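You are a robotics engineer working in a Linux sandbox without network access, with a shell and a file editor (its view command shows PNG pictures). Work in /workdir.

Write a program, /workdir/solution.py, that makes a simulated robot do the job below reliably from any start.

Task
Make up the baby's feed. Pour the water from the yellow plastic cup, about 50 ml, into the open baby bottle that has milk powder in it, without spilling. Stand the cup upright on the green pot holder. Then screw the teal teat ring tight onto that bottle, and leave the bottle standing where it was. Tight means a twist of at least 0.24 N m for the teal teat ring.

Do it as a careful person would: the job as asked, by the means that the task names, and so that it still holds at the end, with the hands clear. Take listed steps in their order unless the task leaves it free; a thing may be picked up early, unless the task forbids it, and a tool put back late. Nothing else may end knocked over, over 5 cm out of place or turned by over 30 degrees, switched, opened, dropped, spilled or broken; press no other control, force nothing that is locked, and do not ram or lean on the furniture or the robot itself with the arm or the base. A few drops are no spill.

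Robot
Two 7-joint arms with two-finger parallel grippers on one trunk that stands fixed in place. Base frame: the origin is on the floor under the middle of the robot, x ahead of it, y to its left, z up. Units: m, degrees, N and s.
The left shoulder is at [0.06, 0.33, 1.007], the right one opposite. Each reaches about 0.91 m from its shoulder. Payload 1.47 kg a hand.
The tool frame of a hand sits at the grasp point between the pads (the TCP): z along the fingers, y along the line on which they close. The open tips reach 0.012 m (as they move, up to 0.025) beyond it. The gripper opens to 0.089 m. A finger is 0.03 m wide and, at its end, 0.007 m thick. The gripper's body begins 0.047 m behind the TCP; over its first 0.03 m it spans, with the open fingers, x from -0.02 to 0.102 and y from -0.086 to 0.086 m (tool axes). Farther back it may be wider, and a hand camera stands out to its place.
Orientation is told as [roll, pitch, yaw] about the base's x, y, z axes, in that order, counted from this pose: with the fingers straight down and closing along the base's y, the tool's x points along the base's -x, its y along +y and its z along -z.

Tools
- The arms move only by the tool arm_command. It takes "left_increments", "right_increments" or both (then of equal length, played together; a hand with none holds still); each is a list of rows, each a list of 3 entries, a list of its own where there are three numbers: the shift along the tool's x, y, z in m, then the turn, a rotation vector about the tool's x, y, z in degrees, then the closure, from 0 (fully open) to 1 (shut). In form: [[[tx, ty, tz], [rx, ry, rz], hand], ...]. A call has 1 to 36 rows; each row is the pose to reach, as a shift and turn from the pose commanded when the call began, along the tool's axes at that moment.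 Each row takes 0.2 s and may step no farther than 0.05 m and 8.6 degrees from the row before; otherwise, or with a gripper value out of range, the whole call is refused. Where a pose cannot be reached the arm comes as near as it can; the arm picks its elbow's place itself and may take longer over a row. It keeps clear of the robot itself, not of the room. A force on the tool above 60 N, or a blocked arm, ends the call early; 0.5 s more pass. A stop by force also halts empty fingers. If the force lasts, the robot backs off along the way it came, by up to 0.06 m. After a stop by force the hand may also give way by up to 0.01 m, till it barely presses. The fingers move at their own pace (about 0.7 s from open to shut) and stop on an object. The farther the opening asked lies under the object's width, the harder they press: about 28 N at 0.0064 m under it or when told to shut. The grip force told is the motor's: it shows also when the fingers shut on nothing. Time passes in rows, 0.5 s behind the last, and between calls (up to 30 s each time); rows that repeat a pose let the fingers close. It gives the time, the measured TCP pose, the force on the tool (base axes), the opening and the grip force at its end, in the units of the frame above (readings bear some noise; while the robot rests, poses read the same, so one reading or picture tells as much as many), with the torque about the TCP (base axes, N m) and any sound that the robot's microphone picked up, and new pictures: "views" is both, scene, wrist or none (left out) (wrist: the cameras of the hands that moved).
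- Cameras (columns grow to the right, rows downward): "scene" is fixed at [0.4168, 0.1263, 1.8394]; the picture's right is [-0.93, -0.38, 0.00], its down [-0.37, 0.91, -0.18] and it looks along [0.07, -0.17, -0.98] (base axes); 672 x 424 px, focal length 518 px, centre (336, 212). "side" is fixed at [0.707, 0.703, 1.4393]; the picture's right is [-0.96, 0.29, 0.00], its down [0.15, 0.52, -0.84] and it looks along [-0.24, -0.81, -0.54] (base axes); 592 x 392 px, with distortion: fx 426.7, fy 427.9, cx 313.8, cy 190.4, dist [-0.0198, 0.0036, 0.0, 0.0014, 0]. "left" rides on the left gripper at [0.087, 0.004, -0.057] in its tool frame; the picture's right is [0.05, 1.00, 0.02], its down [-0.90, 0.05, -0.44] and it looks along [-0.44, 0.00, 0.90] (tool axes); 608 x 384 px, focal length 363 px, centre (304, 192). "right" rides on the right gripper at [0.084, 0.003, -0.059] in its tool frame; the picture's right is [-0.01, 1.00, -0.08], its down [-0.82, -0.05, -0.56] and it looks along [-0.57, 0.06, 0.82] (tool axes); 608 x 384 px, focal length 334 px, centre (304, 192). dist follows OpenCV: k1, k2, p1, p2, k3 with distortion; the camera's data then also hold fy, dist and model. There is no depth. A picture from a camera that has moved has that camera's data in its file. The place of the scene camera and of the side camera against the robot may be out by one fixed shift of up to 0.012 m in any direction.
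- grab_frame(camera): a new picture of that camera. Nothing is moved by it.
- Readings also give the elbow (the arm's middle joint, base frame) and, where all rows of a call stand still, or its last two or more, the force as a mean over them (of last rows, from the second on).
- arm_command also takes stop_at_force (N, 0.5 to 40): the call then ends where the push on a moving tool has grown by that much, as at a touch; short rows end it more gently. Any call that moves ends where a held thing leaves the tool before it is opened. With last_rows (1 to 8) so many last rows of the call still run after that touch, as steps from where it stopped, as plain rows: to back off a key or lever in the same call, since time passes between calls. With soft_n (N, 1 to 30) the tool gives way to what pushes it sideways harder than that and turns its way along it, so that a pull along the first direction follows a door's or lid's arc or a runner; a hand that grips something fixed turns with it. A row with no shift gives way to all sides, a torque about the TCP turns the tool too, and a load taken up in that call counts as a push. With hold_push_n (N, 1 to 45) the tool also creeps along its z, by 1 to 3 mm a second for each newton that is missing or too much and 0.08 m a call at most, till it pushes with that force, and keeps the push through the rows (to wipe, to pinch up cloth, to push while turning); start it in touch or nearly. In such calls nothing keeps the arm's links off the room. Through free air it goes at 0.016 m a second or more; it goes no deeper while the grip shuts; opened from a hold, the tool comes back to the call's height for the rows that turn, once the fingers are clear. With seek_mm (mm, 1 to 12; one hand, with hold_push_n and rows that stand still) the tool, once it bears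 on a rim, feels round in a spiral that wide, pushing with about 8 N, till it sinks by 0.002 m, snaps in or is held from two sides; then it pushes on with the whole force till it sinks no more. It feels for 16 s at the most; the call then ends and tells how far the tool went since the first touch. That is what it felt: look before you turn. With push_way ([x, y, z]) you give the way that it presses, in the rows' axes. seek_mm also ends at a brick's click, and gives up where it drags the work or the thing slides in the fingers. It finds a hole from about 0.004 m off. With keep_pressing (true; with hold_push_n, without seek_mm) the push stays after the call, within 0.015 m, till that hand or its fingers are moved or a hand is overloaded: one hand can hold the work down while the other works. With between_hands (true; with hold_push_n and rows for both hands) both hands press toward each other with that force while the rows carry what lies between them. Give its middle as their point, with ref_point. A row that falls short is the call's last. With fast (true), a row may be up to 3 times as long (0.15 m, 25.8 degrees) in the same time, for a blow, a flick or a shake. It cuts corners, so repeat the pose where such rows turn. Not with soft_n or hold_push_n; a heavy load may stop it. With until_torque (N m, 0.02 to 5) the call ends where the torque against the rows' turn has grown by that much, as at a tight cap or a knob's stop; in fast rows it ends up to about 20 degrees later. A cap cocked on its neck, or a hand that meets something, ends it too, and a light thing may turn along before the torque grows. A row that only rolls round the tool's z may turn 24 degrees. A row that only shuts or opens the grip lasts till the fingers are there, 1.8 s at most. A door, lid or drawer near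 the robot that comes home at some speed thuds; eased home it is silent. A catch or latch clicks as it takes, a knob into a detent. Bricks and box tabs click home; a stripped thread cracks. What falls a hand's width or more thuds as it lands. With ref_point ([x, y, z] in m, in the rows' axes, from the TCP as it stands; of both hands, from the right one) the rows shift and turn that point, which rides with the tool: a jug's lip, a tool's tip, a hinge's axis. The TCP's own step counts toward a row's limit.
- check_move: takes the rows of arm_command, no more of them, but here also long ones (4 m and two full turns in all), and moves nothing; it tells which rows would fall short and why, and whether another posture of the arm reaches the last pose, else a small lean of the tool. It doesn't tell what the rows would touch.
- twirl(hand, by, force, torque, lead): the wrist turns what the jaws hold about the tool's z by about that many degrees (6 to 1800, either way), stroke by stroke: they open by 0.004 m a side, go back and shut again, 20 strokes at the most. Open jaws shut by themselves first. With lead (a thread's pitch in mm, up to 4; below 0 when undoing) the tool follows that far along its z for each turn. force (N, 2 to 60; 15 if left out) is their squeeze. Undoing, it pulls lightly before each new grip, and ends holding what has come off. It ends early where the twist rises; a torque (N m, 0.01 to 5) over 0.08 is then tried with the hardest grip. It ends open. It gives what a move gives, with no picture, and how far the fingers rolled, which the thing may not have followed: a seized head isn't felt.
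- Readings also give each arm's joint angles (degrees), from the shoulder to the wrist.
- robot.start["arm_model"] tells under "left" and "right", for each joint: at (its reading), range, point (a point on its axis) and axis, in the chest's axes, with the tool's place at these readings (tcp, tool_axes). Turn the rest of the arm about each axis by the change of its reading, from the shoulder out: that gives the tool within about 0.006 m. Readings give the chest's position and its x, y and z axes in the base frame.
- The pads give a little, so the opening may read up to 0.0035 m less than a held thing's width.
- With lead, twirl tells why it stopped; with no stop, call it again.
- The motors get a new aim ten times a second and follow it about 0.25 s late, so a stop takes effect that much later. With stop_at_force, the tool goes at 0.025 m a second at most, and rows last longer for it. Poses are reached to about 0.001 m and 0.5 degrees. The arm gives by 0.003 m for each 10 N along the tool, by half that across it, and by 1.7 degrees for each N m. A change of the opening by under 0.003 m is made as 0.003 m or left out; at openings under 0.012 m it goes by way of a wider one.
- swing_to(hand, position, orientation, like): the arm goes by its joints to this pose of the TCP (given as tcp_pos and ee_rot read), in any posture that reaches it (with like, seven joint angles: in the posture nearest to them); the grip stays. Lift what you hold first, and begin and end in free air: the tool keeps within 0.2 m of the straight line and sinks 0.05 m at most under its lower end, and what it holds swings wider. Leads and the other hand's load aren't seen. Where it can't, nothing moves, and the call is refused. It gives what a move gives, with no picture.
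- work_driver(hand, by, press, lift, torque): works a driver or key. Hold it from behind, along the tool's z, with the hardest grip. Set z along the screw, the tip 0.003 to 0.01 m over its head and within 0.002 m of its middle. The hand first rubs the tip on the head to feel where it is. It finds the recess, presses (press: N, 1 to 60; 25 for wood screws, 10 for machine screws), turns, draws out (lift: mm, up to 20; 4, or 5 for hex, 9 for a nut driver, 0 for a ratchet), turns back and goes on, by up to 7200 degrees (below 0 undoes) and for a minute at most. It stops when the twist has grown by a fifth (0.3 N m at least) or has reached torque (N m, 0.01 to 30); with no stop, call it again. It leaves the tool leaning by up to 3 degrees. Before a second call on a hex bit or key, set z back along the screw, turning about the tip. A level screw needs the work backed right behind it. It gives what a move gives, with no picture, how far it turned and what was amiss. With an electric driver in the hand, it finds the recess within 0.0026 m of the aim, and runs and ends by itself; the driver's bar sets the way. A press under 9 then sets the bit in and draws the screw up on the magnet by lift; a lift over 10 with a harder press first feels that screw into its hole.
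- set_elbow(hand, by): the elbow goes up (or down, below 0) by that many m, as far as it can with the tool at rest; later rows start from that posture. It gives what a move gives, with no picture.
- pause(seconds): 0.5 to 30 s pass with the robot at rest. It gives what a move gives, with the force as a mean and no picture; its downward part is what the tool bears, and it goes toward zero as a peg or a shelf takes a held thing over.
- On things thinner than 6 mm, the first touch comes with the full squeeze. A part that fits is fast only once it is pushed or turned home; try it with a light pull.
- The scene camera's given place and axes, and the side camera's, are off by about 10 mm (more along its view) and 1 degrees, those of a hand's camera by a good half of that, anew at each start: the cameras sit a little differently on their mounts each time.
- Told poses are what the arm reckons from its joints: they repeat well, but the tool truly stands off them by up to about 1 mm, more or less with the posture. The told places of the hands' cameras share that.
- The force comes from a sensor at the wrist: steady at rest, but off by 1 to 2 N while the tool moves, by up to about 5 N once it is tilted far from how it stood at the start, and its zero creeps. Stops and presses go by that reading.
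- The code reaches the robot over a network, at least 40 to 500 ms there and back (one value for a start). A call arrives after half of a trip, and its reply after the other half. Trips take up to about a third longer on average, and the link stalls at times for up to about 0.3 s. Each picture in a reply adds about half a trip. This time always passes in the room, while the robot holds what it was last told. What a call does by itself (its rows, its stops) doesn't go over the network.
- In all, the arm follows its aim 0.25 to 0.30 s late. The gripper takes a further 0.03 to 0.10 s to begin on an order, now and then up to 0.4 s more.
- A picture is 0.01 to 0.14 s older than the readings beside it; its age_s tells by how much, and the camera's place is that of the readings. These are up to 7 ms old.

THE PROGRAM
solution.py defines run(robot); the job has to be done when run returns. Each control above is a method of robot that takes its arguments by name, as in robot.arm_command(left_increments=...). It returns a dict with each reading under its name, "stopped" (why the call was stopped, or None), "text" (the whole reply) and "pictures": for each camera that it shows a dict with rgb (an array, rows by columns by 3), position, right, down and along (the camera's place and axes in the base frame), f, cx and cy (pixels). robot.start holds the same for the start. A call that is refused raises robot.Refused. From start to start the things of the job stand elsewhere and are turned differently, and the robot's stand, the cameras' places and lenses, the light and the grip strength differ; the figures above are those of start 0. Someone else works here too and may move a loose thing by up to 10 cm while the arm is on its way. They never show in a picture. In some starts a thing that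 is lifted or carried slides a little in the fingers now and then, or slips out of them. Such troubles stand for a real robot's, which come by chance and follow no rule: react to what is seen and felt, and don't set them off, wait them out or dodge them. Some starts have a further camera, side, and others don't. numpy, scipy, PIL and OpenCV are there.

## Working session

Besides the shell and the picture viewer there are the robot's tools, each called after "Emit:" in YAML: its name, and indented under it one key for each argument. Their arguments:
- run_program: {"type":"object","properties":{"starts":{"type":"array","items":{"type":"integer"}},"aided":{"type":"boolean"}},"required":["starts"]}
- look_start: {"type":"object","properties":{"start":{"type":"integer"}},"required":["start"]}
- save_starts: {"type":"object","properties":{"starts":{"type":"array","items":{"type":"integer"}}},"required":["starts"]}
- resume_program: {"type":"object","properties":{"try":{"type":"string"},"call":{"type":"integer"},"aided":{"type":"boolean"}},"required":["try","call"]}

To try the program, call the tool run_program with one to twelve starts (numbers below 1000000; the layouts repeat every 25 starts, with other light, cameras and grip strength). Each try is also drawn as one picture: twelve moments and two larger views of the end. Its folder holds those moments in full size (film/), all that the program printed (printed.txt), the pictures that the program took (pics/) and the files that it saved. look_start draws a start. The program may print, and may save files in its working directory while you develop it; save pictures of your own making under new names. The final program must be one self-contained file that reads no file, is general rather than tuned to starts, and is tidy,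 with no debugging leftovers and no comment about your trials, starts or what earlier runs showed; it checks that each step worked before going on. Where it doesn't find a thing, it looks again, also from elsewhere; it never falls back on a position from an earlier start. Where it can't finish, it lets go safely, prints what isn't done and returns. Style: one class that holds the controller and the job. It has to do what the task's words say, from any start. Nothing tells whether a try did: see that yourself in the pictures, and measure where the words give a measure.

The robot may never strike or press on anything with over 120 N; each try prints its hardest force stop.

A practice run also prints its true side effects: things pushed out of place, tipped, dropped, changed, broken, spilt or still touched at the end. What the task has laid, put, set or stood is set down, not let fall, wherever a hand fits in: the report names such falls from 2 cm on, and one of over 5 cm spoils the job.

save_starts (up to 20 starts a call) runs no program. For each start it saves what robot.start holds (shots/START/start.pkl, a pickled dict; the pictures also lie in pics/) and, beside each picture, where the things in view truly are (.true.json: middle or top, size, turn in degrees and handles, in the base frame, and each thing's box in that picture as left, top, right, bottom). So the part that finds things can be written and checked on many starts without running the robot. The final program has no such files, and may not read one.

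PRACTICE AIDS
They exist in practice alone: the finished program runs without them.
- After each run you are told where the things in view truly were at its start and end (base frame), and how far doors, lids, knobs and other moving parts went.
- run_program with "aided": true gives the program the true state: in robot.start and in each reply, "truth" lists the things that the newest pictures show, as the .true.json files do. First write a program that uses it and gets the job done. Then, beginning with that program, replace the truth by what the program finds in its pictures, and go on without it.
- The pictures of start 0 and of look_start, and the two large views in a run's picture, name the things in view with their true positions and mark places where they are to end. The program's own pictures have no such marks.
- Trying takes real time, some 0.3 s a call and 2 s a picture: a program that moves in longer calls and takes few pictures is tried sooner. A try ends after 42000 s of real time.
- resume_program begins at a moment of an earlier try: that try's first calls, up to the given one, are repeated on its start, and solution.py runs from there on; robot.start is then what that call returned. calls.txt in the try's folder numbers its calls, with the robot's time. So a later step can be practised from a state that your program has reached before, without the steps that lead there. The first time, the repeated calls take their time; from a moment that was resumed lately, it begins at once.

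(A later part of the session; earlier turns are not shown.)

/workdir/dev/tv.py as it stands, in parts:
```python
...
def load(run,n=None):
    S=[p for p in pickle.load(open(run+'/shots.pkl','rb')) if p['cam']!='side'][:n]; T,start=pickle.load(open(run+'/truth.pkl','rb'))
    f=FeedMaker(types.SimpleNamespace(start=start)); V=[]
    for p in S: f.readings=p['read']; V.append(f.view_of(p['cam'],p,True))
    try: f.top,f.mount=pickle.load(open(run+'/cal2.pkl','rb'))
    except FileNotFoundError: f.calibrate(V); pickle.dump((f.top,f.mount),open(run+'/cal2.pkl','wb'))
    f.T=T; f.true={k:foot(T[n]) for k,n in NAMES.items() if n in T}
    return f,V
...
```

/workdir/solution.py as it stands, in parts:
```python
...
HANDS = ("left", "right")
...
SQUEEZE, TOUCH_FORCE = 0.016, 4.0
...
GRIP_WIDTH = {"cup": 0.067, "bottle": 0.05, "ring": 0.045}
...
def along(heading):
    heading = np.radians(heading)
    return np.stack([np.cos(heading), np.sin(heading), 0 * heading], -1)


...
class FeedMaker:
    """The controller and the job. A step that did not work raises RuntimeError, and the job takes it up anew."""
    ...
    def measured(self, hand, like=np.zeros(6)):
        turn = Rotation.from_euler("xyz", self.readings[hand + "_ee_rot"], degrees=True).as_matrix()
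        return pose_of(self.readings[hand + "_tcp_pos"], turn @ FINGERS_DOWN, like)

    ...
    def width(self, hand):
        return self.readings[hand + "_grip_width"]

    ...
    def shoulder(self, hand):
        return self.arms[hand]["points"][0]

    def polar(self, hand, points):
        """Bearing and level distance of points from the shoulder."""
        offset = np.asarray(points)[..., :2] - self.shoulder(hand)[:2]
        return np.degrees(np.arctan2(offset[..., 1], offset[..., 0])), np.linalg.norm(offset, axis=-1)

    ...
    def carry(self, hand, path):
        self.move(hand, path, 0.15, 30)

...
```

View /workdir/dev/m1.png

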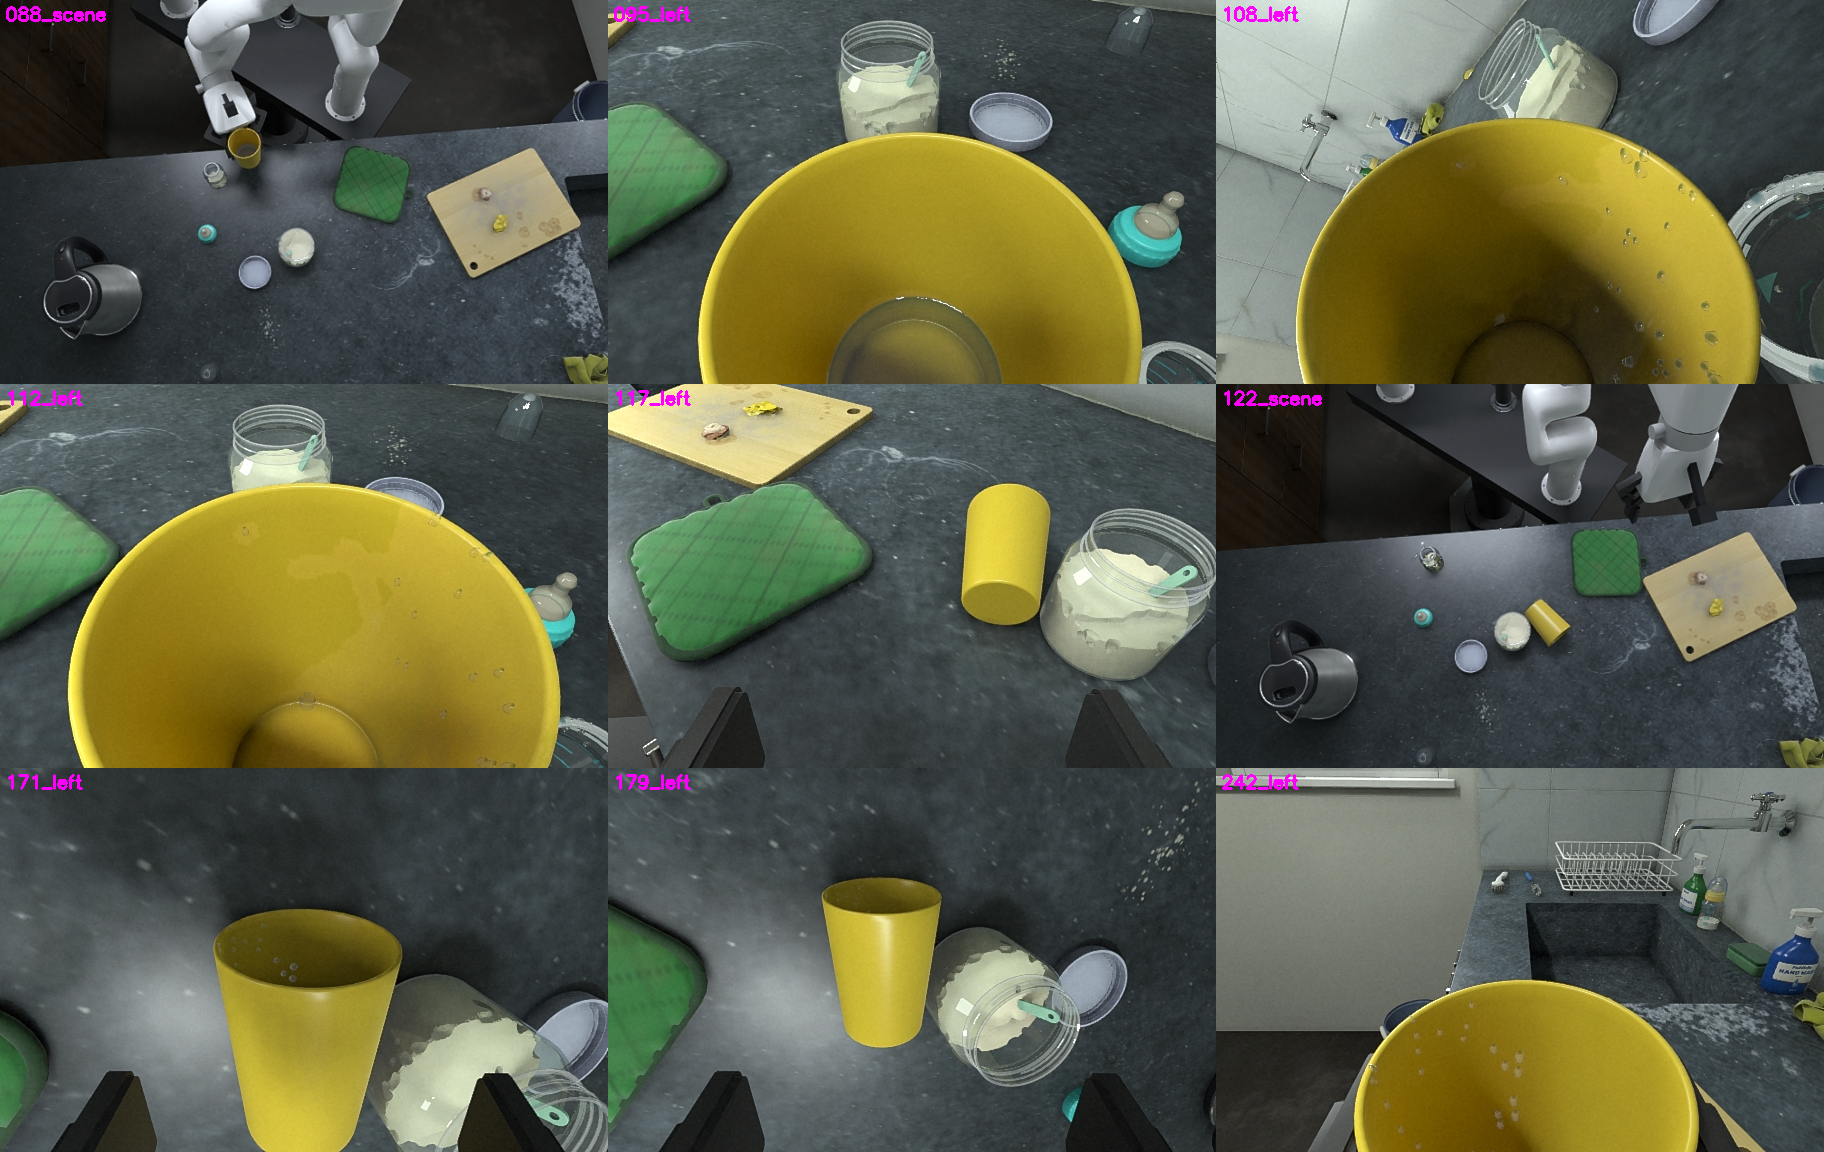

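```bash
cd /workdir; python - <<'E'
import glob,re,numpy as np
for p in sorted(glob.glob('runs/0[234]*/log.txt')):
    L=open(p).read().split('empty_cup')
    if len(L)<2: continue
    s=L[1].split('touch_down')[0]
    R=re.findall(r'(\d+) +update_load cup \[([^\]]*)\] dip([\d.]+) q\S+ w([\d.]+)',s)
    if len(R)<3: continue
    F=np.array([[float(x) for x in r[1].split()] for r in R]); d=np.radians(float(R[0][2]))
    up=-F[:,0]*0+F[:,0]*np.cos(d)-F[:,2]*np.sin(d)
    fw=np.array([f[0]*np.sin(np.radians(float(r[2])))+f[2]*np.cos(np.radians(float(r[2]))) for f,r in zip(F,R)])
    if np.ptp(up)>1.6 or np.ptp(fw)>2:
        print(p[5:-8],'t',[int(r[0])-int(R[0][0]) for r in R],'up',np.round(up,1),'fw',np.round(fw,1),'dip',[r[2] for r in R][::len(R)-1],'w',' '.join(r[3] for r in R))
    else: print(p[5:8]+p[14:-8],'ok',R[0][3],end=' | ')
E
```

```text
0261013 ok 68.5 | 026_start1016 t [0, 8, 13, 29, 35, 52] up [-61.4 -59.7 -59.9 -59.5 -60.9 -57.4] fw [10.7 10.   9.8  9.9 11.4 11.9] dip ['32.5', '33.4'] w 68.8 68.8 68.8 68.8 68.8 67.8
0261017 ok 68.0 | 026_start1018 t [0, 6, 10, 25, 31, 48] up [-59.3 -59.  -59.2 -45.5 -45.4 -45.9] fw [ 8.8  9.   8.8 11.3 10.9 10.7] dip ['26.2', '23.7'] w 67.6 67.6 67.6 65.2 65.2 65.2
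0261021 ok 68.9 | 0261022 ok 68.3 | 0261023 ok 68.8 | 0261026 ok 68.9 | 0261031 ok 67.5 | 026_start1040 t [0, 7, 12, 28, 34, 49] up [-50.7 -43.1 -43.  -42.5 -42.7 -42.4] fw [7.9 8.9 8.5 8.9 8.6 9.2] dip ['19.5', '17.2'] w 67.2 65.2 65.2 65.2 65.2 65.2
0261049 ok 67.9 | 027_start1013 t [0, 7, 11, 25, 31, 45] up [-63.1 -62.7 -62.9 -54.1 -54.  -49.3] fw [4.6 4.5 4.4 5.2 4.8 5.2] dip ['10.1', '9.7'] w 67.9 67.9 67.9 66.7 66.7 66.0
027_start1027 t [0, 7, 12, 28, 34, 68] up [-49.8 -43.5 -38.  -35.1 -35.8 -35.6] fw [7.4 7.8 8.4 8.8 8.8 8.5] dip ['18.0', '15.3'] w 66.8 65.6 64.4 64.0 64.0 64.0
0271028 ok 66.8 | 0271029 ok 67.7 | 027_start1030 t [0, 7, 11, 26, 31, 48] up [-56.8 -57.1 -57.  -49.1 -48.7 -43.9] fw [6.9 6.9 6.8 8.2 8.  8.5] dip ['20.1', '18.3'] w 67.5 67.5 67.5 65.9 65.9 64.8
0271032 ok 67.2 | 027_start1033 t [0, 7, 12, 27, 33, 51] up [-56.4 -56.7 -56.9 -56.6 -57.1 -46.5] fw [7.2 6.9 7.2 7.  7.6 8.3] dip ['20.4', '18.4'] w 67.2 67.2 67.2 67.2 67.2 65.6
027_start1035 t [0, 7, 12, 28, 34, 51] up [-52.8 -53.4 -53.3 -47.  -46.8 -46.9] fw [7.4 7.3 7.4 8.2 8.7 8.5] dip ['17.9', '17.4'] w 66.4 66.4 66.4 65.6 65.6 65.6
0271044 ok 67.5 | 0271045 ok 69.2 | 0281023 ok 68.8 | 028_start1029 t [0, 6, 10, 25, 30, 60] up [-55.3 -55.5 -55.7 -55.6 -48.9 -48.9] fw [ 9.9 10.3 10.4 10.2 11.2 11.2] dip ['24.9', '22.7'] w 66.8 66.8 66.8 66.8 65.6 65.6
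0281033 ok 69.2 | 0291029 ok 68.3 | 0312002 ok 68.4 | 0312003 ok 68.9 | 0312004 ok 68.0 | 0312005 ok 68.0 | 0312007 ok 67.2 | 0312018 ok 68.1 | 0312021 ok 68.4 | 031_start2022 t [0, 6, 11, 26, 32, 48] up [-58.7 -57.4 -57.8 -57.6 -57.  -57.1] fw [10.4 11.8 11.9 12.2 12.3 12.2] dip ['26.3', '24.8'] w 68.5 67.6 67.6 67.6 67.2 67.2
031_start2023 t [0, 6, 11, 26, 31, 43] up [-57.7 -57.7 -57.6 -52.8 -52.8 -53. ] fw [7.1 6.5 6.6 8.  7.9 7.9] dip ['19.7', '19.0'] w 68.8 68.8 68.8 68.0 68.0 68.0
031_start2024 t [0, 6, 10, 25, 30, 50] up [-55.9 -55.8 -56.4 -56.1 -55.4 -46.3] fw [7.5 8.  8.  8.6 8.2 9.2] dip ['19.8', '18.0'] w 68.0 68.0 68.0 67.2 67.2 65.6
0322008 ok 67.7 | 0322010 ok 68.5 | 032_start2013 t [0, 8, 12, 28, 33, 48] up [-63.1 -63.2 -63.2 -60.  -59.8 -59.9] fw [5.3 5.1 5.2 5.5 5.7 5.8] dip ['9.4', '9.6'] w 68.0 68.0 68.0 67.7 67.7 67.7
032_start2019 t [0, 7, 12, 27, 33, 47] up [-53.2 -52.7 -53.  -50.1 -50.1 -50.4] fw [7.5 7.8 8.  8.  8.  7.8] dip ['19.0', '18.5'] w 66.2 66.2 66.2 65.9 65.9 65.9
032_start2020 t [0, 6, 10, 25, 30, 43] up [-64.1 -64.  -63.9 -63.9 -63.9 -63.4] fw [ 9.9 10.  10.4 10.3 12.1 12.2] dip ['26.6', '25.7'] w 69.3 69.3 69.3 69.3 67.9 67.9
032_start2026 t [0, 6, 10, 25, 30, 45] up [-56.1 -56.1 -50.9 -51.  -50.6 -39.4] fw [ 7.3  7.6  9.6  9.3  9.4 12.4] dip ['19.7', '17.2'] w 68.8 68.8 67.6 67.6 67.2 64.4
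0322031 ok 67.6 | 0322040 ok 68.3 | 0322042 ok 68.5 | 0322049 ok 68.4 | 0342002 ok 67.9 | 0342003 ok 68.3 | 034_start2013 t [0, 7, 12, 27, 33] up [-50.9 -46.7 -46.8 -39.4 -39.2] fw [8.5 9.2 9.  9.7 9.6] dip ['18.2', '16.5'] w 65.9 65.2 65.2 64.1 64.1
0342020 ok 68.4 | 0342021 ok 68.4 | 0342022 ok 68.7 | 034_start2026 t [0, 6, 10, 24, 29, 44] up [-56.  -56.1 -56.4 -50.9 -50.7 -50.3] fw [7.7 7.7 7.9 9.2 9.3 9.3] dip ['19.7', '18.7'] w 68.8 68.8 68.8 67.6 67.6 67.6
0342040 ok 68.0 | 0343007 ok 66.5 | 0352002 ok 68.4 | 035_start2003 t [0, 6, 10, 24, 29, 160] up [-56.8 -56.6 -56.6 -56.9 -57.2 -61.4] fw [9.  9.3 8.9 8.9 8.9 8.8] dip ['25.9', '25.1'] w 67.2 67.2 67.2 67.2 67.2 68.0
035_start2007 t [0, 6, 11, 27, 33, 181] up [-57.9 -57.8 -58.  -58.1 -57.9 -74.8] fw [7.8 7.6 7.7 7.8 7.8 3.7] dip ['20.4', '0.7'] w 67.2 67.2 67.2 67.2 67.2 72.4
035_start2013 t [0, 6, 11, 26, 32, 177] up [-57.3 -57.5 -57.7 -51.  -48.  -59.7] fw [7.4 7.3 7.5 8.2 8.6 7.5] dip ['20.1', '27.2'] w 67.3 67.3 67.3 65.9 65.5 69.1
035_start2021 t [0, 6, 10, 24, 29, 162] up [-55.9 -55.6 -55.8 -55.7 -55.7 -59. ] fw [7.5 7.5 7.  7.3 7.3 8.4] dip ['20.1', '26.7'] w 68.4 68.4 68.4 68.4 68.4 68.8
035_start2022 t [0, 7, 12, 27, 32, 48] up [-59.3 -59.6 -59.6 -58.6 -57.1 -56.7] fw [ 9.9 10.1  9.9 10.8 11.6 11.6] dip ['25.3', '24.8'] w 68.5 68.5 68.5 67.6 67.2 67.2
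035_start2023 t [0, 6, 10, 24, 29, 158] up [-56.7 -57.  -56.8 -50.2 -49.8 -82.4] fw [ 7.3  8.   7.4  8.8  9.2 14.9] dip ['19.9', '24.7'] w 68.8 68.8 68.8 67.2 67.2 72.0
039_start5018 t [0, 6, 10, 25, 30, 41] up [-60.  -58.5 -58.3 -58.4 -58.3 -58.3] fw [10.  11.1 11.2 11.6 11.2 10.9] dip ['25.4', '24.7'] w 68.9 68.4 68.4 68.4 68.4 68.4
0395022 ok 67.7 | 040_start5018 t [0, 6, 10, 25, 30, 47] up [-59.4 -59.8 -59.8 -58.1 -54.2 -54.4] fw [ 9.8  9.8 10.4 11.5 12.4 12.3] dip ['25.1', '25.8'] w 68.9 68.9 68.9 68.4 67.5 67.5
043_start1028 t [0, 6, 11, 26, 31, 47] up [-62.2 -62.8 -62.7 -63.  -60.  -60.2] fw [ 9.2  9.3  9.7  9.7  9.8 10.7] dip ['26.4', '26.3'] w 68.8 68.8 68.8 68.8 67.7 67.7
0432049 ok 68.8 | 043_start5018 t [0, 6, 11, 26, 31, 44] up [-59.9 -59.8 -59.8 -60.  -59.8 -59.6] fw [7.8 9.5 9.9 9.9 7.7 9.4] dip ['22.7', '25.9'] w 67.5 67.5 67.5 67.5 67.5 67.5
044_start6000 t [0, 6, 11, 25, 31, 43] up [-57.8 -58.1 -57.6 -55.1 -48.6 -48.4] fw [7.6 7.5 7.6 7.8 8.7 8.3] dip ['20.9', '18.3'] w 67.5 67.5 67.5 66.9 66.0 66.0
044_start6001 t [0, 6, 11, 26, 32, 49] up [-56.5 -56.4 -56.5 -56.5 -56.4 -40. ] fw [7.7 7.4 7.3 7.5 7.7 8.8] dip ['20.2', '17.2'] w 67.6 67.6 67.6 67.6 67.6 64.3
0446002 ok 67.6 | 0446003 ok 67.2 | 0446004 ok 67.7 | 0446005 ok 67.7 | 044_start6006 t [0, 6, 10, 24, 29, 46] up [-58.6 -58.4 -58.4 -58.4 -58.3 -56.1] fw [7.1 6.7 6.9 7.3 7.1 7.7] dip ['20.2', '19.6'] w 67.7 67.7 67.7 67.7 67.7 67.1
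044_start6007 t [0, 7, 12, 27, 32, 46] up [-56.6 -56.6 -53.5 -53.6 -48.9 -48.8] fw [7.6 7.1 6.7 7.2 8.  7.9] dip ['20.6', '18.5'] w 67.2 67.2 66.8 66.8 66.0 66.0
0446008 ok 67.2 | 
```

```bash
cd /workdir; grep -n -A32 "grasp.*cup" runs/044_start6007/raw.txt | cut -c1-190 | head -48; sed -n '/^6[5-9] \|^7[0-9] \|^8[0-2] /p' runs/044_start6007/raw.txt | cut -c1-170
```

```text
24:# grasp call 41 pic 19 cup left 1.0 [20.5  0.  20. ] [ 47  17  -6 126 -98  56 141]
25-42 93.0 swing l [0.4696, 0.4773, 1.1702] [-21.3, 35.1, -134.4] [0.0, 0.2, 0.5] [-0.07, 0.01, 0.0] 0.0888 0.0 [  0 -18   0 112 -40  80  57] 
26-43 95.3 swing l [0.5134, 0.0668, 1.077] [0.4, 70.1, -159.1] [0.4, 0.2, 0.6] [-0.04, 0.1, -0.01] 0.0888 0.1 [ 52  -5  -1 127 -81  64 116] 
27-44 96.3 arm_c l [0.5134, 0.0671, 1.0769] [0.4, 70.0, -159.0] [0.4, 0.1, 0.6] [-0.04, 0.11, 0.01] 0.0888 0.0 [ 52  -5  -1 127 -81  64 116] 
28-45 97.9 arm_c l [0.5134, 0.0672, 1.0023] [0.3, 70.1, -159.1] [0.2, 0.2, 0.4] [-0.03, 0.05, -0.01] 0.0888 0.0 [ 51   0   0 130 -86  63 127] 
29-#   refit cup pic 19 [-1.7  0.2] err None q0.00
30-47 99.6 arm_c l [0.514, 0.0667, 0.9279] [0.5, 70.1, -158.9] [0.5, 0.0, 0.5] [-0.02, 0.1, 0.02] 0.0888 0.0 [ 50  10   0 131 -91  63 139] 
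31-#   refit cup pic 20 [ 0.1 -0.3] err None q0.00
32-#   refit cup pic 20 [-0.   0.2] err None q0.00
33-49 103.9 arm_c l [0.574, 0.0903, 0.9044] [0.4, 70.0, -159.0] [0.5, 0.2, 0.8] [-0.04, 0.13, -0.01] 0.0888 0.1 [ 45  16  -3 126 -99  56 141] 
34-50 105.2 arm_c l [0.5738, 0.0901, 0.9045] [0.2, 70.1, -159.1] [0.4, -0.1, 0.9] [-0.01, 0.12, 0.02] 0.0672 27.4 [ 45  16  -3 126 -99  57 141] 
35-#   grasp w67.2
36-51 108.6 arm_c l [0.4824, -0.0219, 0.9792] [0.3, 69.9, -163.8] [0.5, 0.3, -0.5] [-0.03, 0.11, -0.02] 0.0672 27.8 [ 54  10   6 122 -84  67 129] 
37-53 111.5 swing r [0.4242, -0.2042, 1.119] [0.0, 42.0, -134.6] [-0.1, 0.2, 0.2] [-0.03, -0.01, -0.01] 0.0888 0.1 [ 23 -45 -11 145  18  44 -41] 
38-#   refit bottle pic 22 [ 0.1 -0.1] err None q0.00
39-55 114.5 swing r [0.2687, -0.5798, 1.2755] [0.0, 16.0, 129.9] [-0.1, 0.0, 0.1] [0.0, -0.01, 0.0] 0.0888 0.1 [-49 -30   0  97   0  96   0] 
40-# empty_cup call 55 pic 23 [15.8  1.   7.5]
41-#   update_load cup [-50.3  -0.3  27. ] dip20.6 q0.0 w67.2
42-57 115.8 arm_c l [0.4817, -0.0219, 0.9788] [0.5, 69.3, -163.5] [0.5, 0.2, -0.6] [-0.02, 0.1, 0.0] 0.0672 27.6 [ 54  10   6 122 -83  67 129] 
43-58 121.0 arm_c l [0.488, -0.0451, 0.9621] [-70.3, 41.7, 134.0] [0.6, -0.1, -0.7] [-0.02, 0.06, 0.07] 0.0672 27.3 [ 61  27   4 104 -76  85  85] 
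44-#   update_load cup [-50.9  -0.4  25.4] dip19.4 q0.0 w67.2
45-60 122.3 arm_c l [0.4879, -0.0447, 0.9613] [-71.6, 42.0, 132.2] [0.5, -0.4, -0.8] [-0.01, 0.03, 0.1] 0.0668 28.1 [ 61  26   4 105 -77  85  86] 
46-61 125.5 arm_c l [0.491, -0.0529, 0.9565] [-77.3, 32.0, 128.8] [0.5, 0.0, -0.9] [-0.01, 0.03, 0.05] 0.0668 27.6 [ 63  31   3 101 -78  89  76] 
47-#   update_load cup [-48.4  -0.5  23.3] dip18.5 q0.0 w66.8
48-#   water_share 0.26
49-63 126.8 arm_c l [0.4907, -0.0502, 0.955] [-77.9, 32.2, 127.9] [0.2, -0.1, -1.1] [0.0, -0.01, 0.04] 0.0668 28.1 [ 63  31   3 102 -78  89  77] 
50-64 132.7 arm_c l [0.4976, -0.0763, 0.9933] [-96.5, -18.7, 125.5] [0.2, -0.1, 0.2] [-0.05, 0.08, 0.03] 0.0668 27.7 [ 67  41   0  91 -86 103  23] 
51-65 136.4 pause l [0.4976, -0.0762, 0.9931] [-96.5, -18.7, 125.5] [0.3, -0.1, -0.4] [-0.01, 0.01, 0.03] 0.0668 27.9 [ 67  41   0  91 -86 103  23] 
52-66 140.6 arm_c l [0.4904, -0.05, 0.9549] [-78.1, 32.0, 127.6] [0.5, -0.4, -0.1] [-0.02, 0.07, 0.08] 0.0668 27.7 [ 63  31   3 102 -79  89  77] 
53-#   update_load cup [-48.3  -0.1  23.8] dip18.5 q0.0 w66.8
54-#   water_share 0.02
55-68 141.9 arm_c l [0.4903, -0.0501, 0.9547] [-78.1, 32.0, 127.6] [0.6, -0.3, 0.0] [-0.03, 0.08, 0.08] 0.0668 27.9 [ 63  31   3 102 -79  89  77] 
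56-69 146.1 arm_c l [0.4818, -0.0224, 0.9753] [0.3, 71.5, -164.0] [0.2, 0.0, -0.3] [0.0, 0.04, 0.01] 0.066 28.1 [ 58  11   3 123 -85  68 131] 
65 136.4 pause l [0.4976, -0.0762, 0.9931] [-96.5, -18.7, 125.5] [0.3, -0.1, -0.4] [-0.01, 0.01, 0.03] 0.0668 27.9 [ 67  41   0  91 -86 103  23] 
66 140.6 arm_c l [0.4904, -0.05, 0.9549] [-78.1, 32.0, 127.6] [0.5, -0.4, -0.1] [-0.02, 0.07, 0.08] 0.0668 27.7 [ 63  31   3 102 -79  89  77] 
68 141.9 arm_c l [0.4903, -0.0501, 0.9547] [-78.1, 32.0, 127.6] [0.6, -0.3, 0.0] [-0.03, 0.08, 0.08] 0.0668 27.9 [ 63  31   3 102 -79  89  77] 
69 146.1 arm_c l [0.4818, -0.0224, 0.9753] [0.3, 71.5, -164.0] [0.2, 0.0, -0.3] [0.0, 0.04, 0.01] 0.066 28.1 [ 58  11   3 123 -85  68 131] 
71 151.0 arm_c l [0.6445, 0.2512, 0.9702] [0.2, 71.5, -164.0] [0.4, -0.1, 0.3] [-0.03, 0.12, 0.04] 0.066 27.6 [  30    5  -16  129 -126   35  144] 
73 153.5 swing r [0.4832, -0.4261, 1.2101] [-26.4, 29.0, -162.6] [-0.2, 0.5, 0.2] [-0.08, -0.04, -0.05] 0.0888 0.1 [-25  -8  -7  94  37  97 -53] 
74 155.5 swing r [0.6078, -0.2131, 1.1753] [-0.5, 72.0, -95.9] [0.1, 0.0, 0.1] [-0.02, 0.0, 0.01] 0.0888 0.1 [   3   13  -18   91   74   95 -106] 
76 158.1 swing r [0.4829, -0.4274, 1.2108] [-26.1, 29.1, -162.8] [-0.1, 0.1, 0.1] [-0.01, -0.01, -0.01] 0.0888 0.1 [-21  -8 -11  94  36  96 -53] 
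77 160.3 swing r [0.2683, -0.5792, 1.2754] [-0.2, 16.1, 130.0] [0.1, -0.1, 0.3] [0.02, 0.01, -0.01] 0.0888 0.1 [-49 -30   0  97   0  96   0] 
79 162.0 arm_c l [0.6466, 0.2479, 0.9326] [0.2, 71.5, -164.0] [0.4, 0.1, -0.4] [-0.01, 0.04, 0.01] 0.066 28.3 [  30   11  -15  129 -130   38  151] 
80 166.7 arm_c l [0.6471, 0.2476, 0.9006] [0.3, 71.6, -163.9] [0.9, 0.0, 0.8] [-0.03, 0.03, 0.01] 0.0648 27.8 [  33   15  -17  128 -133   40  157] stopped in row 20 (left
81 168.0 arm_c l [0.6471, 0.2476, 0.9006] [0.3, 71.6, -163.9] [0.2, -0.1, 0.3] [-0.01, 0.05, 0.02] 0.0884 0.0 [  33   15  -17  128 -133   40  157] 
82 170.2 arm_c l [0.5823, 0.2292, 0.9228] [0.3, 71.6, -163.9] [0.7, 0.1, -0.1] [0.01, 0.03, 0.02] 0.0884 0.1 [  36    3  -15  141 -126   45  151] 
```

Emit:
save_starts:
  starts: [7006]

```text
shots/7006: start.pkl, pics/000_scene.true.json, pics/000_right.true.json, pics/000_left.true.json, pics/000_side.true.json
```

```bash
cd /workdir
cp /tmp/sol_048.py solution.py; cat >> solution.py <<'E'

import pickle
def run(robot):
    start=pickle.load(open('/workdir/shots/7006/start.pkl','rb'))
    f=FeedMaker(SimpleNamespace(start=start)); f.robot=robot; f.readings=robot.start
    f.aim={h:f.measured(h) for h in HANDS}; h='left'; f.opening[h]=GRIP_WIDTH['cup']-SQUEEZE
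    def tell(tag):
        r=robot.grab_frame(camera='scene'); print(tag,f.readings['time_s'],np.round(f.measured(h),3),f.width(h),f.readings['stopped'],[(t['name'],t['centre'],t['yaw'],t['tilt']) for t in r['truth'] if t['name'] in('plastic cup','pot holder')],{k:v for k,v in f.readings.items() if 'sound' in k or 'hear' in k})
    tell('begin'); a=f.aim[h].copy(); b=a.copy(); b[:2]=.276,.53; b[3]=a[3]+60
    br,re=f.polar(h,[a,b]); m=(a+b)/2; m[:2]=(f.shoulder(h)+re.mean()*along(br.mean()))[:2]
    try: f.carry(h,[a,m])
    except RuntimeError as e: print(e)
    for _ in range(4): tell('after')
E
```

```text
(no output)
```

Emit:
resume_program:
  try: "049_start7006"
  call: 89
  aided: true

```text
start 7006: the program ran to its end; ended at 185 s after 6 calls; force stops 0; side effects: child cup tipped; bottle was pushed out of place; child cup was dropped, not set down; picture: runs/051_start7006/film.png
truly, at the start (base frame, m): plastic cup middle [0.458, 0.343, 0.903], turned -131.0 degrees; baby bottle middle [0.716, 0.515, 0.899], turned 93.0 degrees; pot holder middle [0.276, 0.535, 0.858], turned 18.0 degrees
truly, at the end (base frame, m): plastic cup middle [0.422, 0.728, 0.885], turned -43.0 degrees; baby bottle middle [0.5, 0.188, 0.899], turned 96.0 degrees; pot holder middle [0.263, 0.531, 0.858], turned 14.0 degrees; milk powder jar middle [0.537, 0.466, 0.9], turned -97.0 degrees; measuring scoop middle [0.557, 0.46, 0.893], turned 172.0 degrees; jar lid middle [0.643, 0.412, 0.859], turned -73.0 degrees; teal teat ring middle [0.632, 0.254, 0.88], turned -13.0 degrees
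truly, parts that move: ceiling light switch turns from -7 (shut) to 7 (open) degrees: 7 at the start, 7 to 7 on the way, 7 at the end; sink light switch turns from -7 (shut) to 7 (open) degrees: -7 at the start, -7 to -7 on the way, -7 at the end; left socket switch turns from -7 (shut) to 7 (open) degrees: -7 at the start, -7 to -7 on the way, -7 at the end; right socket switch turns from -7 (shut) to 7 (open) degrees: -7 at the start, -7 to -7 on the way, -7 at the end; kettle lid turns from 0 (shut) to 80 (open) degrees: -0 at the start, -0 to -0 on the way, -0 at the end; kettle switch turns from 0 (shut) to 12 (open) degrees: 0 at the start, 0 to 0 on the way, 0 at the end
begin 181.8 [4.1500e-01 2.3400e-01 9.8000e-01 5.7394e+01 3.3000e-02 1.9100e+01] 0.0655 None [('plastic cup', [0.42, 0.242, 0.982], -122.0, 1), ('pot holder', [0.276, 0.535, 0.858], 18.0, 0)] {}
the left arm did not get there: stopped in row 9 (left hand): the held thing left the tool; the commanded pose is now the measured one
after 184.3 [3.8200e-01 4.0600e-01 9.8000e-01 8.6794e+01 3.3000e-02 1.9400e+01] 0.0507 stopped in row 9 (left hand): the held thing left the tool; the commanded pose is now the measured one [('plastic cup', [0.433, 0.685, 0.908], 4.0, 109), ('pot holder', [0.263, 0.531, 0.858], 14.0, 0)] {'heard': 'thud'}
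after 184.3 [3.8200e-01 4.0600e-01 9.8000e-01 8.6794e+01 3.3000e-02 1.9400e+01] 0.0507 stopped in row 9 (left hand): the held thing left the tool; the commanded pose is now the measured one [('plastic cup', [0.442, 0.715, 0.885], -46.0, 85), ('pot holder', [0.263, 0.531, 0.858], 14.0, 0)] {'heard': 'thud'}
after 184.3 [3.8200e-01 4.0600e-01 9.8000e-01 8.6794e+01 3.3000e-02 1.9400e+01] 0.0507 stopped in row 9 (left hand): the held thing left the tool; the commanded pose is now the measured one [('plastic cup', [0.434, 0.719, 0.886], -44.0, 86), ('pot holder', [0.263, 0.531, 0.858], 14.0, 0)] {'heard': 'thud'}
after 184.3 [3.8200e-01 4.0600e-01 9.8000e-01 8.6794e+01 3.3000e-02 1.9400e+01] 0.0507 stopped in row 9 (left hand): the held thing left the tool; the commanded pose is now the measured one [('plastic cup', [0.426, 0.724, 0.885], -44.0, 85), ('pot holder', [0.263, 0.531, 0.858], 14.0, 0)] {'heard': 'thud'}
```

```bash
cd /workdir; sed -i "s/^    tell('begin'); a=/    f.grip(h,f.width(h)-.003); print(f.readings['left_grasp_force']); tell('begin'); a=/" solution.py; tail -6 solution.py | cut -c1-150; sed -i "s/np.round(f.measured(h),3),/np.round(f.measured(h),3).tolist(),/; s/f.readings\['stopped'\],\[/(f.readings['stopped'] or '')[:50],[/; s/f.carry(h,\[a,m\])/f.carry(h,[a,m]); f.carry(h,[a]); f.carry(h,[m])/; s/range(4): tell/range(3): tell/" solution.py
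```

```text
        r=robot.grab_frame(camera='scene'); print(tag,f.readings['time_s'],np.round(f.measured(h),3),f.width(h),f.readings['stopped'],[(t['name'],t['c
    f.grip(h,f.width(h)-.003); print(f.readings['left_grasp_force']); tell('begin'); a=f.aim[h].copy(); b=a.copy(); b[:2]=.276,.53; b[3]=a[3]+60
    br,re=f.polar(h,[a,b]); m=(a+b)/2; m[:2]=(f.shoulder(h)+re.mean()*along(br.mean()))[:2]
    try: f.carry(h,[a,m])
    except RuntimeError as e: print(e)
    for _ in range(4): tell('after')
```

Emit:
resume_program:
  try: "049_start7006"
  call: 89
  aided: true

```text
start 7006: the program ran to its end; ended at 192 s after 8 calls; force stops 0; side effects: bottle was pushed out of place; child cup is still touched; picture: runs/052_start7006/film.png
truly, at the start (base frame, m): plastic cup middle [0.458, 0.343, 0.903], turned -131.0 degrees; baby bottle middle [0.716, 0.515, 0.899], turned 93.0 degrees; pot holder middle [0.276, 0.535, 0.858], turned 18.0 degrees
truly, at the end (base frame, m): plastic cup middle [0.382, 0.418, 0.981], turned -92.0 degrees; baby bottle middle [0.5, 0.188, 0.899], turned 96.0 degrees; pot holder middle [0.276, 0.535, 0.858], turned 18.0 degrees; milk powder jar middle [0.537, 0.466, 0.9], turned -97.0 degrees; measuring scoop middle [0.557, 0.46, 0.893], turned 172.0 degrees; jar lid middle [0.643, 0.412, 0.859], turned -73.0 degrees; teal teat ring middle [0.632, 0.254, 0.88], turned -13.0 degrees
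truly, parts that move: kettle switch turns from 0 (shut) to 12 (open) degrees: 0 at the start, 0 to 0 on the way, 0 at the end
17.3
begin 183.3 [0.415, 0.234, 0.98, 57.394, 0.033, 19.1] 0.0663  [('plastic cup', [0.419, 0.242, 0.977], -122.0, 0), ('pot holder', [0.276, 0.535, 0.858], 18.0, 0)] {}
after 191.1 [0.381, 0.409, 0.98, 87.277, 0.133, 19.4] 0.0655  [('plastic cup', [0.381, 0.418, 0.981], -92.0, 1), ('pot holder', [0.276, 0.535, 0.858], 18.0, 0)] {}
after 191.1 [0.381, 0.409, 0.98, 87.277, 0.133, 19.4] 0.0655  [('plastic cup', [0.381, 0.418, 0.981], -92.0, 1), ('pot holder', [0.276, 0.535, 0.858], 18.0, 0)] {}
after 191.1 [0.381, 0.409, 0.98, 87.277, 0.133, 19.4] 0.0655  [('plastic cup', [0.382, 0.418, 0.981], -92.0, 1), ('pot holder', [0.276, 0.535, 0.858], 18.0, 0)] {}
```

```bash
cd /workdir; sed -i "s/f.grip(h,f.width(h)-.003)/f.grip(h,f.width(h)-.0065)/" solution.py
```

```text
(no output)
```

Emit:
resume_program:
  try: "049_start7006"
  call: 89
  aided: true

```text
start 7006: the program ran to its end; ended at 192 s after 8 calls; force stops 0; side effects: bottle was pushed out of place; child cup is still touched; picture: runs/053_start7006/film.png
truly, at the start (base frame, m): plastic cup middle [0.458, 0.343, 0.903], turned -131.0 degrees; baby bottle middle [0.716, 0.515, 0.899], turned 93.0 degrees; pot holder middle [0.276, 0.535, 0.858], turned 18.0 degrees
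truly, at the end (base frame, m): plastic cup middle [0.382, 0.417, 0.977], turned -92.0 degrees; baby bottle middle [0.5, 0.188, 0.899], turned 96.0 degrees; pot holder middle [0.276, 0.535, 0.858], turned 18.0 degrees; milk powder jar middle [0.537, 0.466, 0.9], turned -97.0 degrees; measuring scoop middle [0.557, 0.46, 0.893], turned 172.0 degrees; jar lid middle [0.643, 0.412, 0.859], turned -73.0 degrees; teal teat ring middle [0.632, 0.254, 0.88], turned -13.0 degrees
truly, parts that move: kettle switch turns from 0 (shut) to 12 (open) degrees: 0 at the start, 0 to 0 on the way, 0 at the end
17.3
begin 183.3 [0.415, 0.234, 0.98, 57.394, 0.033, 19.1] 0.0663  [('plastic cup', [0.419, 0.242, 0.977], -122.0, 0), ('pot holder', [0.276, 0.535, 0.858], 18.0, 0)] {}
after 191.1 [0.381, 0.409, 0.98, 87.277, 0.133, 19.4] 0.0663  [('plastic cup', [0.381, 0.417, 0.977], -92.0, 0), ('pot holder', [0.276, 0.535, 0.858], 18.0, 0)] {}
after 191.1 [0.381, 0.409, 0.98, 87.277, 0.133, 19.4] 0.0663  [('plastic cup', [0.382, 0.417, 0.977], -92.0, 0), ('pot holder', [0.276, 0.535, 0.858], 18.0, 0)] {}
after 191.1 [0.381, 0.409, 0.98, 87.277, 0.133, 19.4] 0.0663  [('plastic cup', [0.382, 0.417, 0.977], -92.0, 0), ('pot holder', [0.276, 0.535, 0.858], 18.0, 0)] {}
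```

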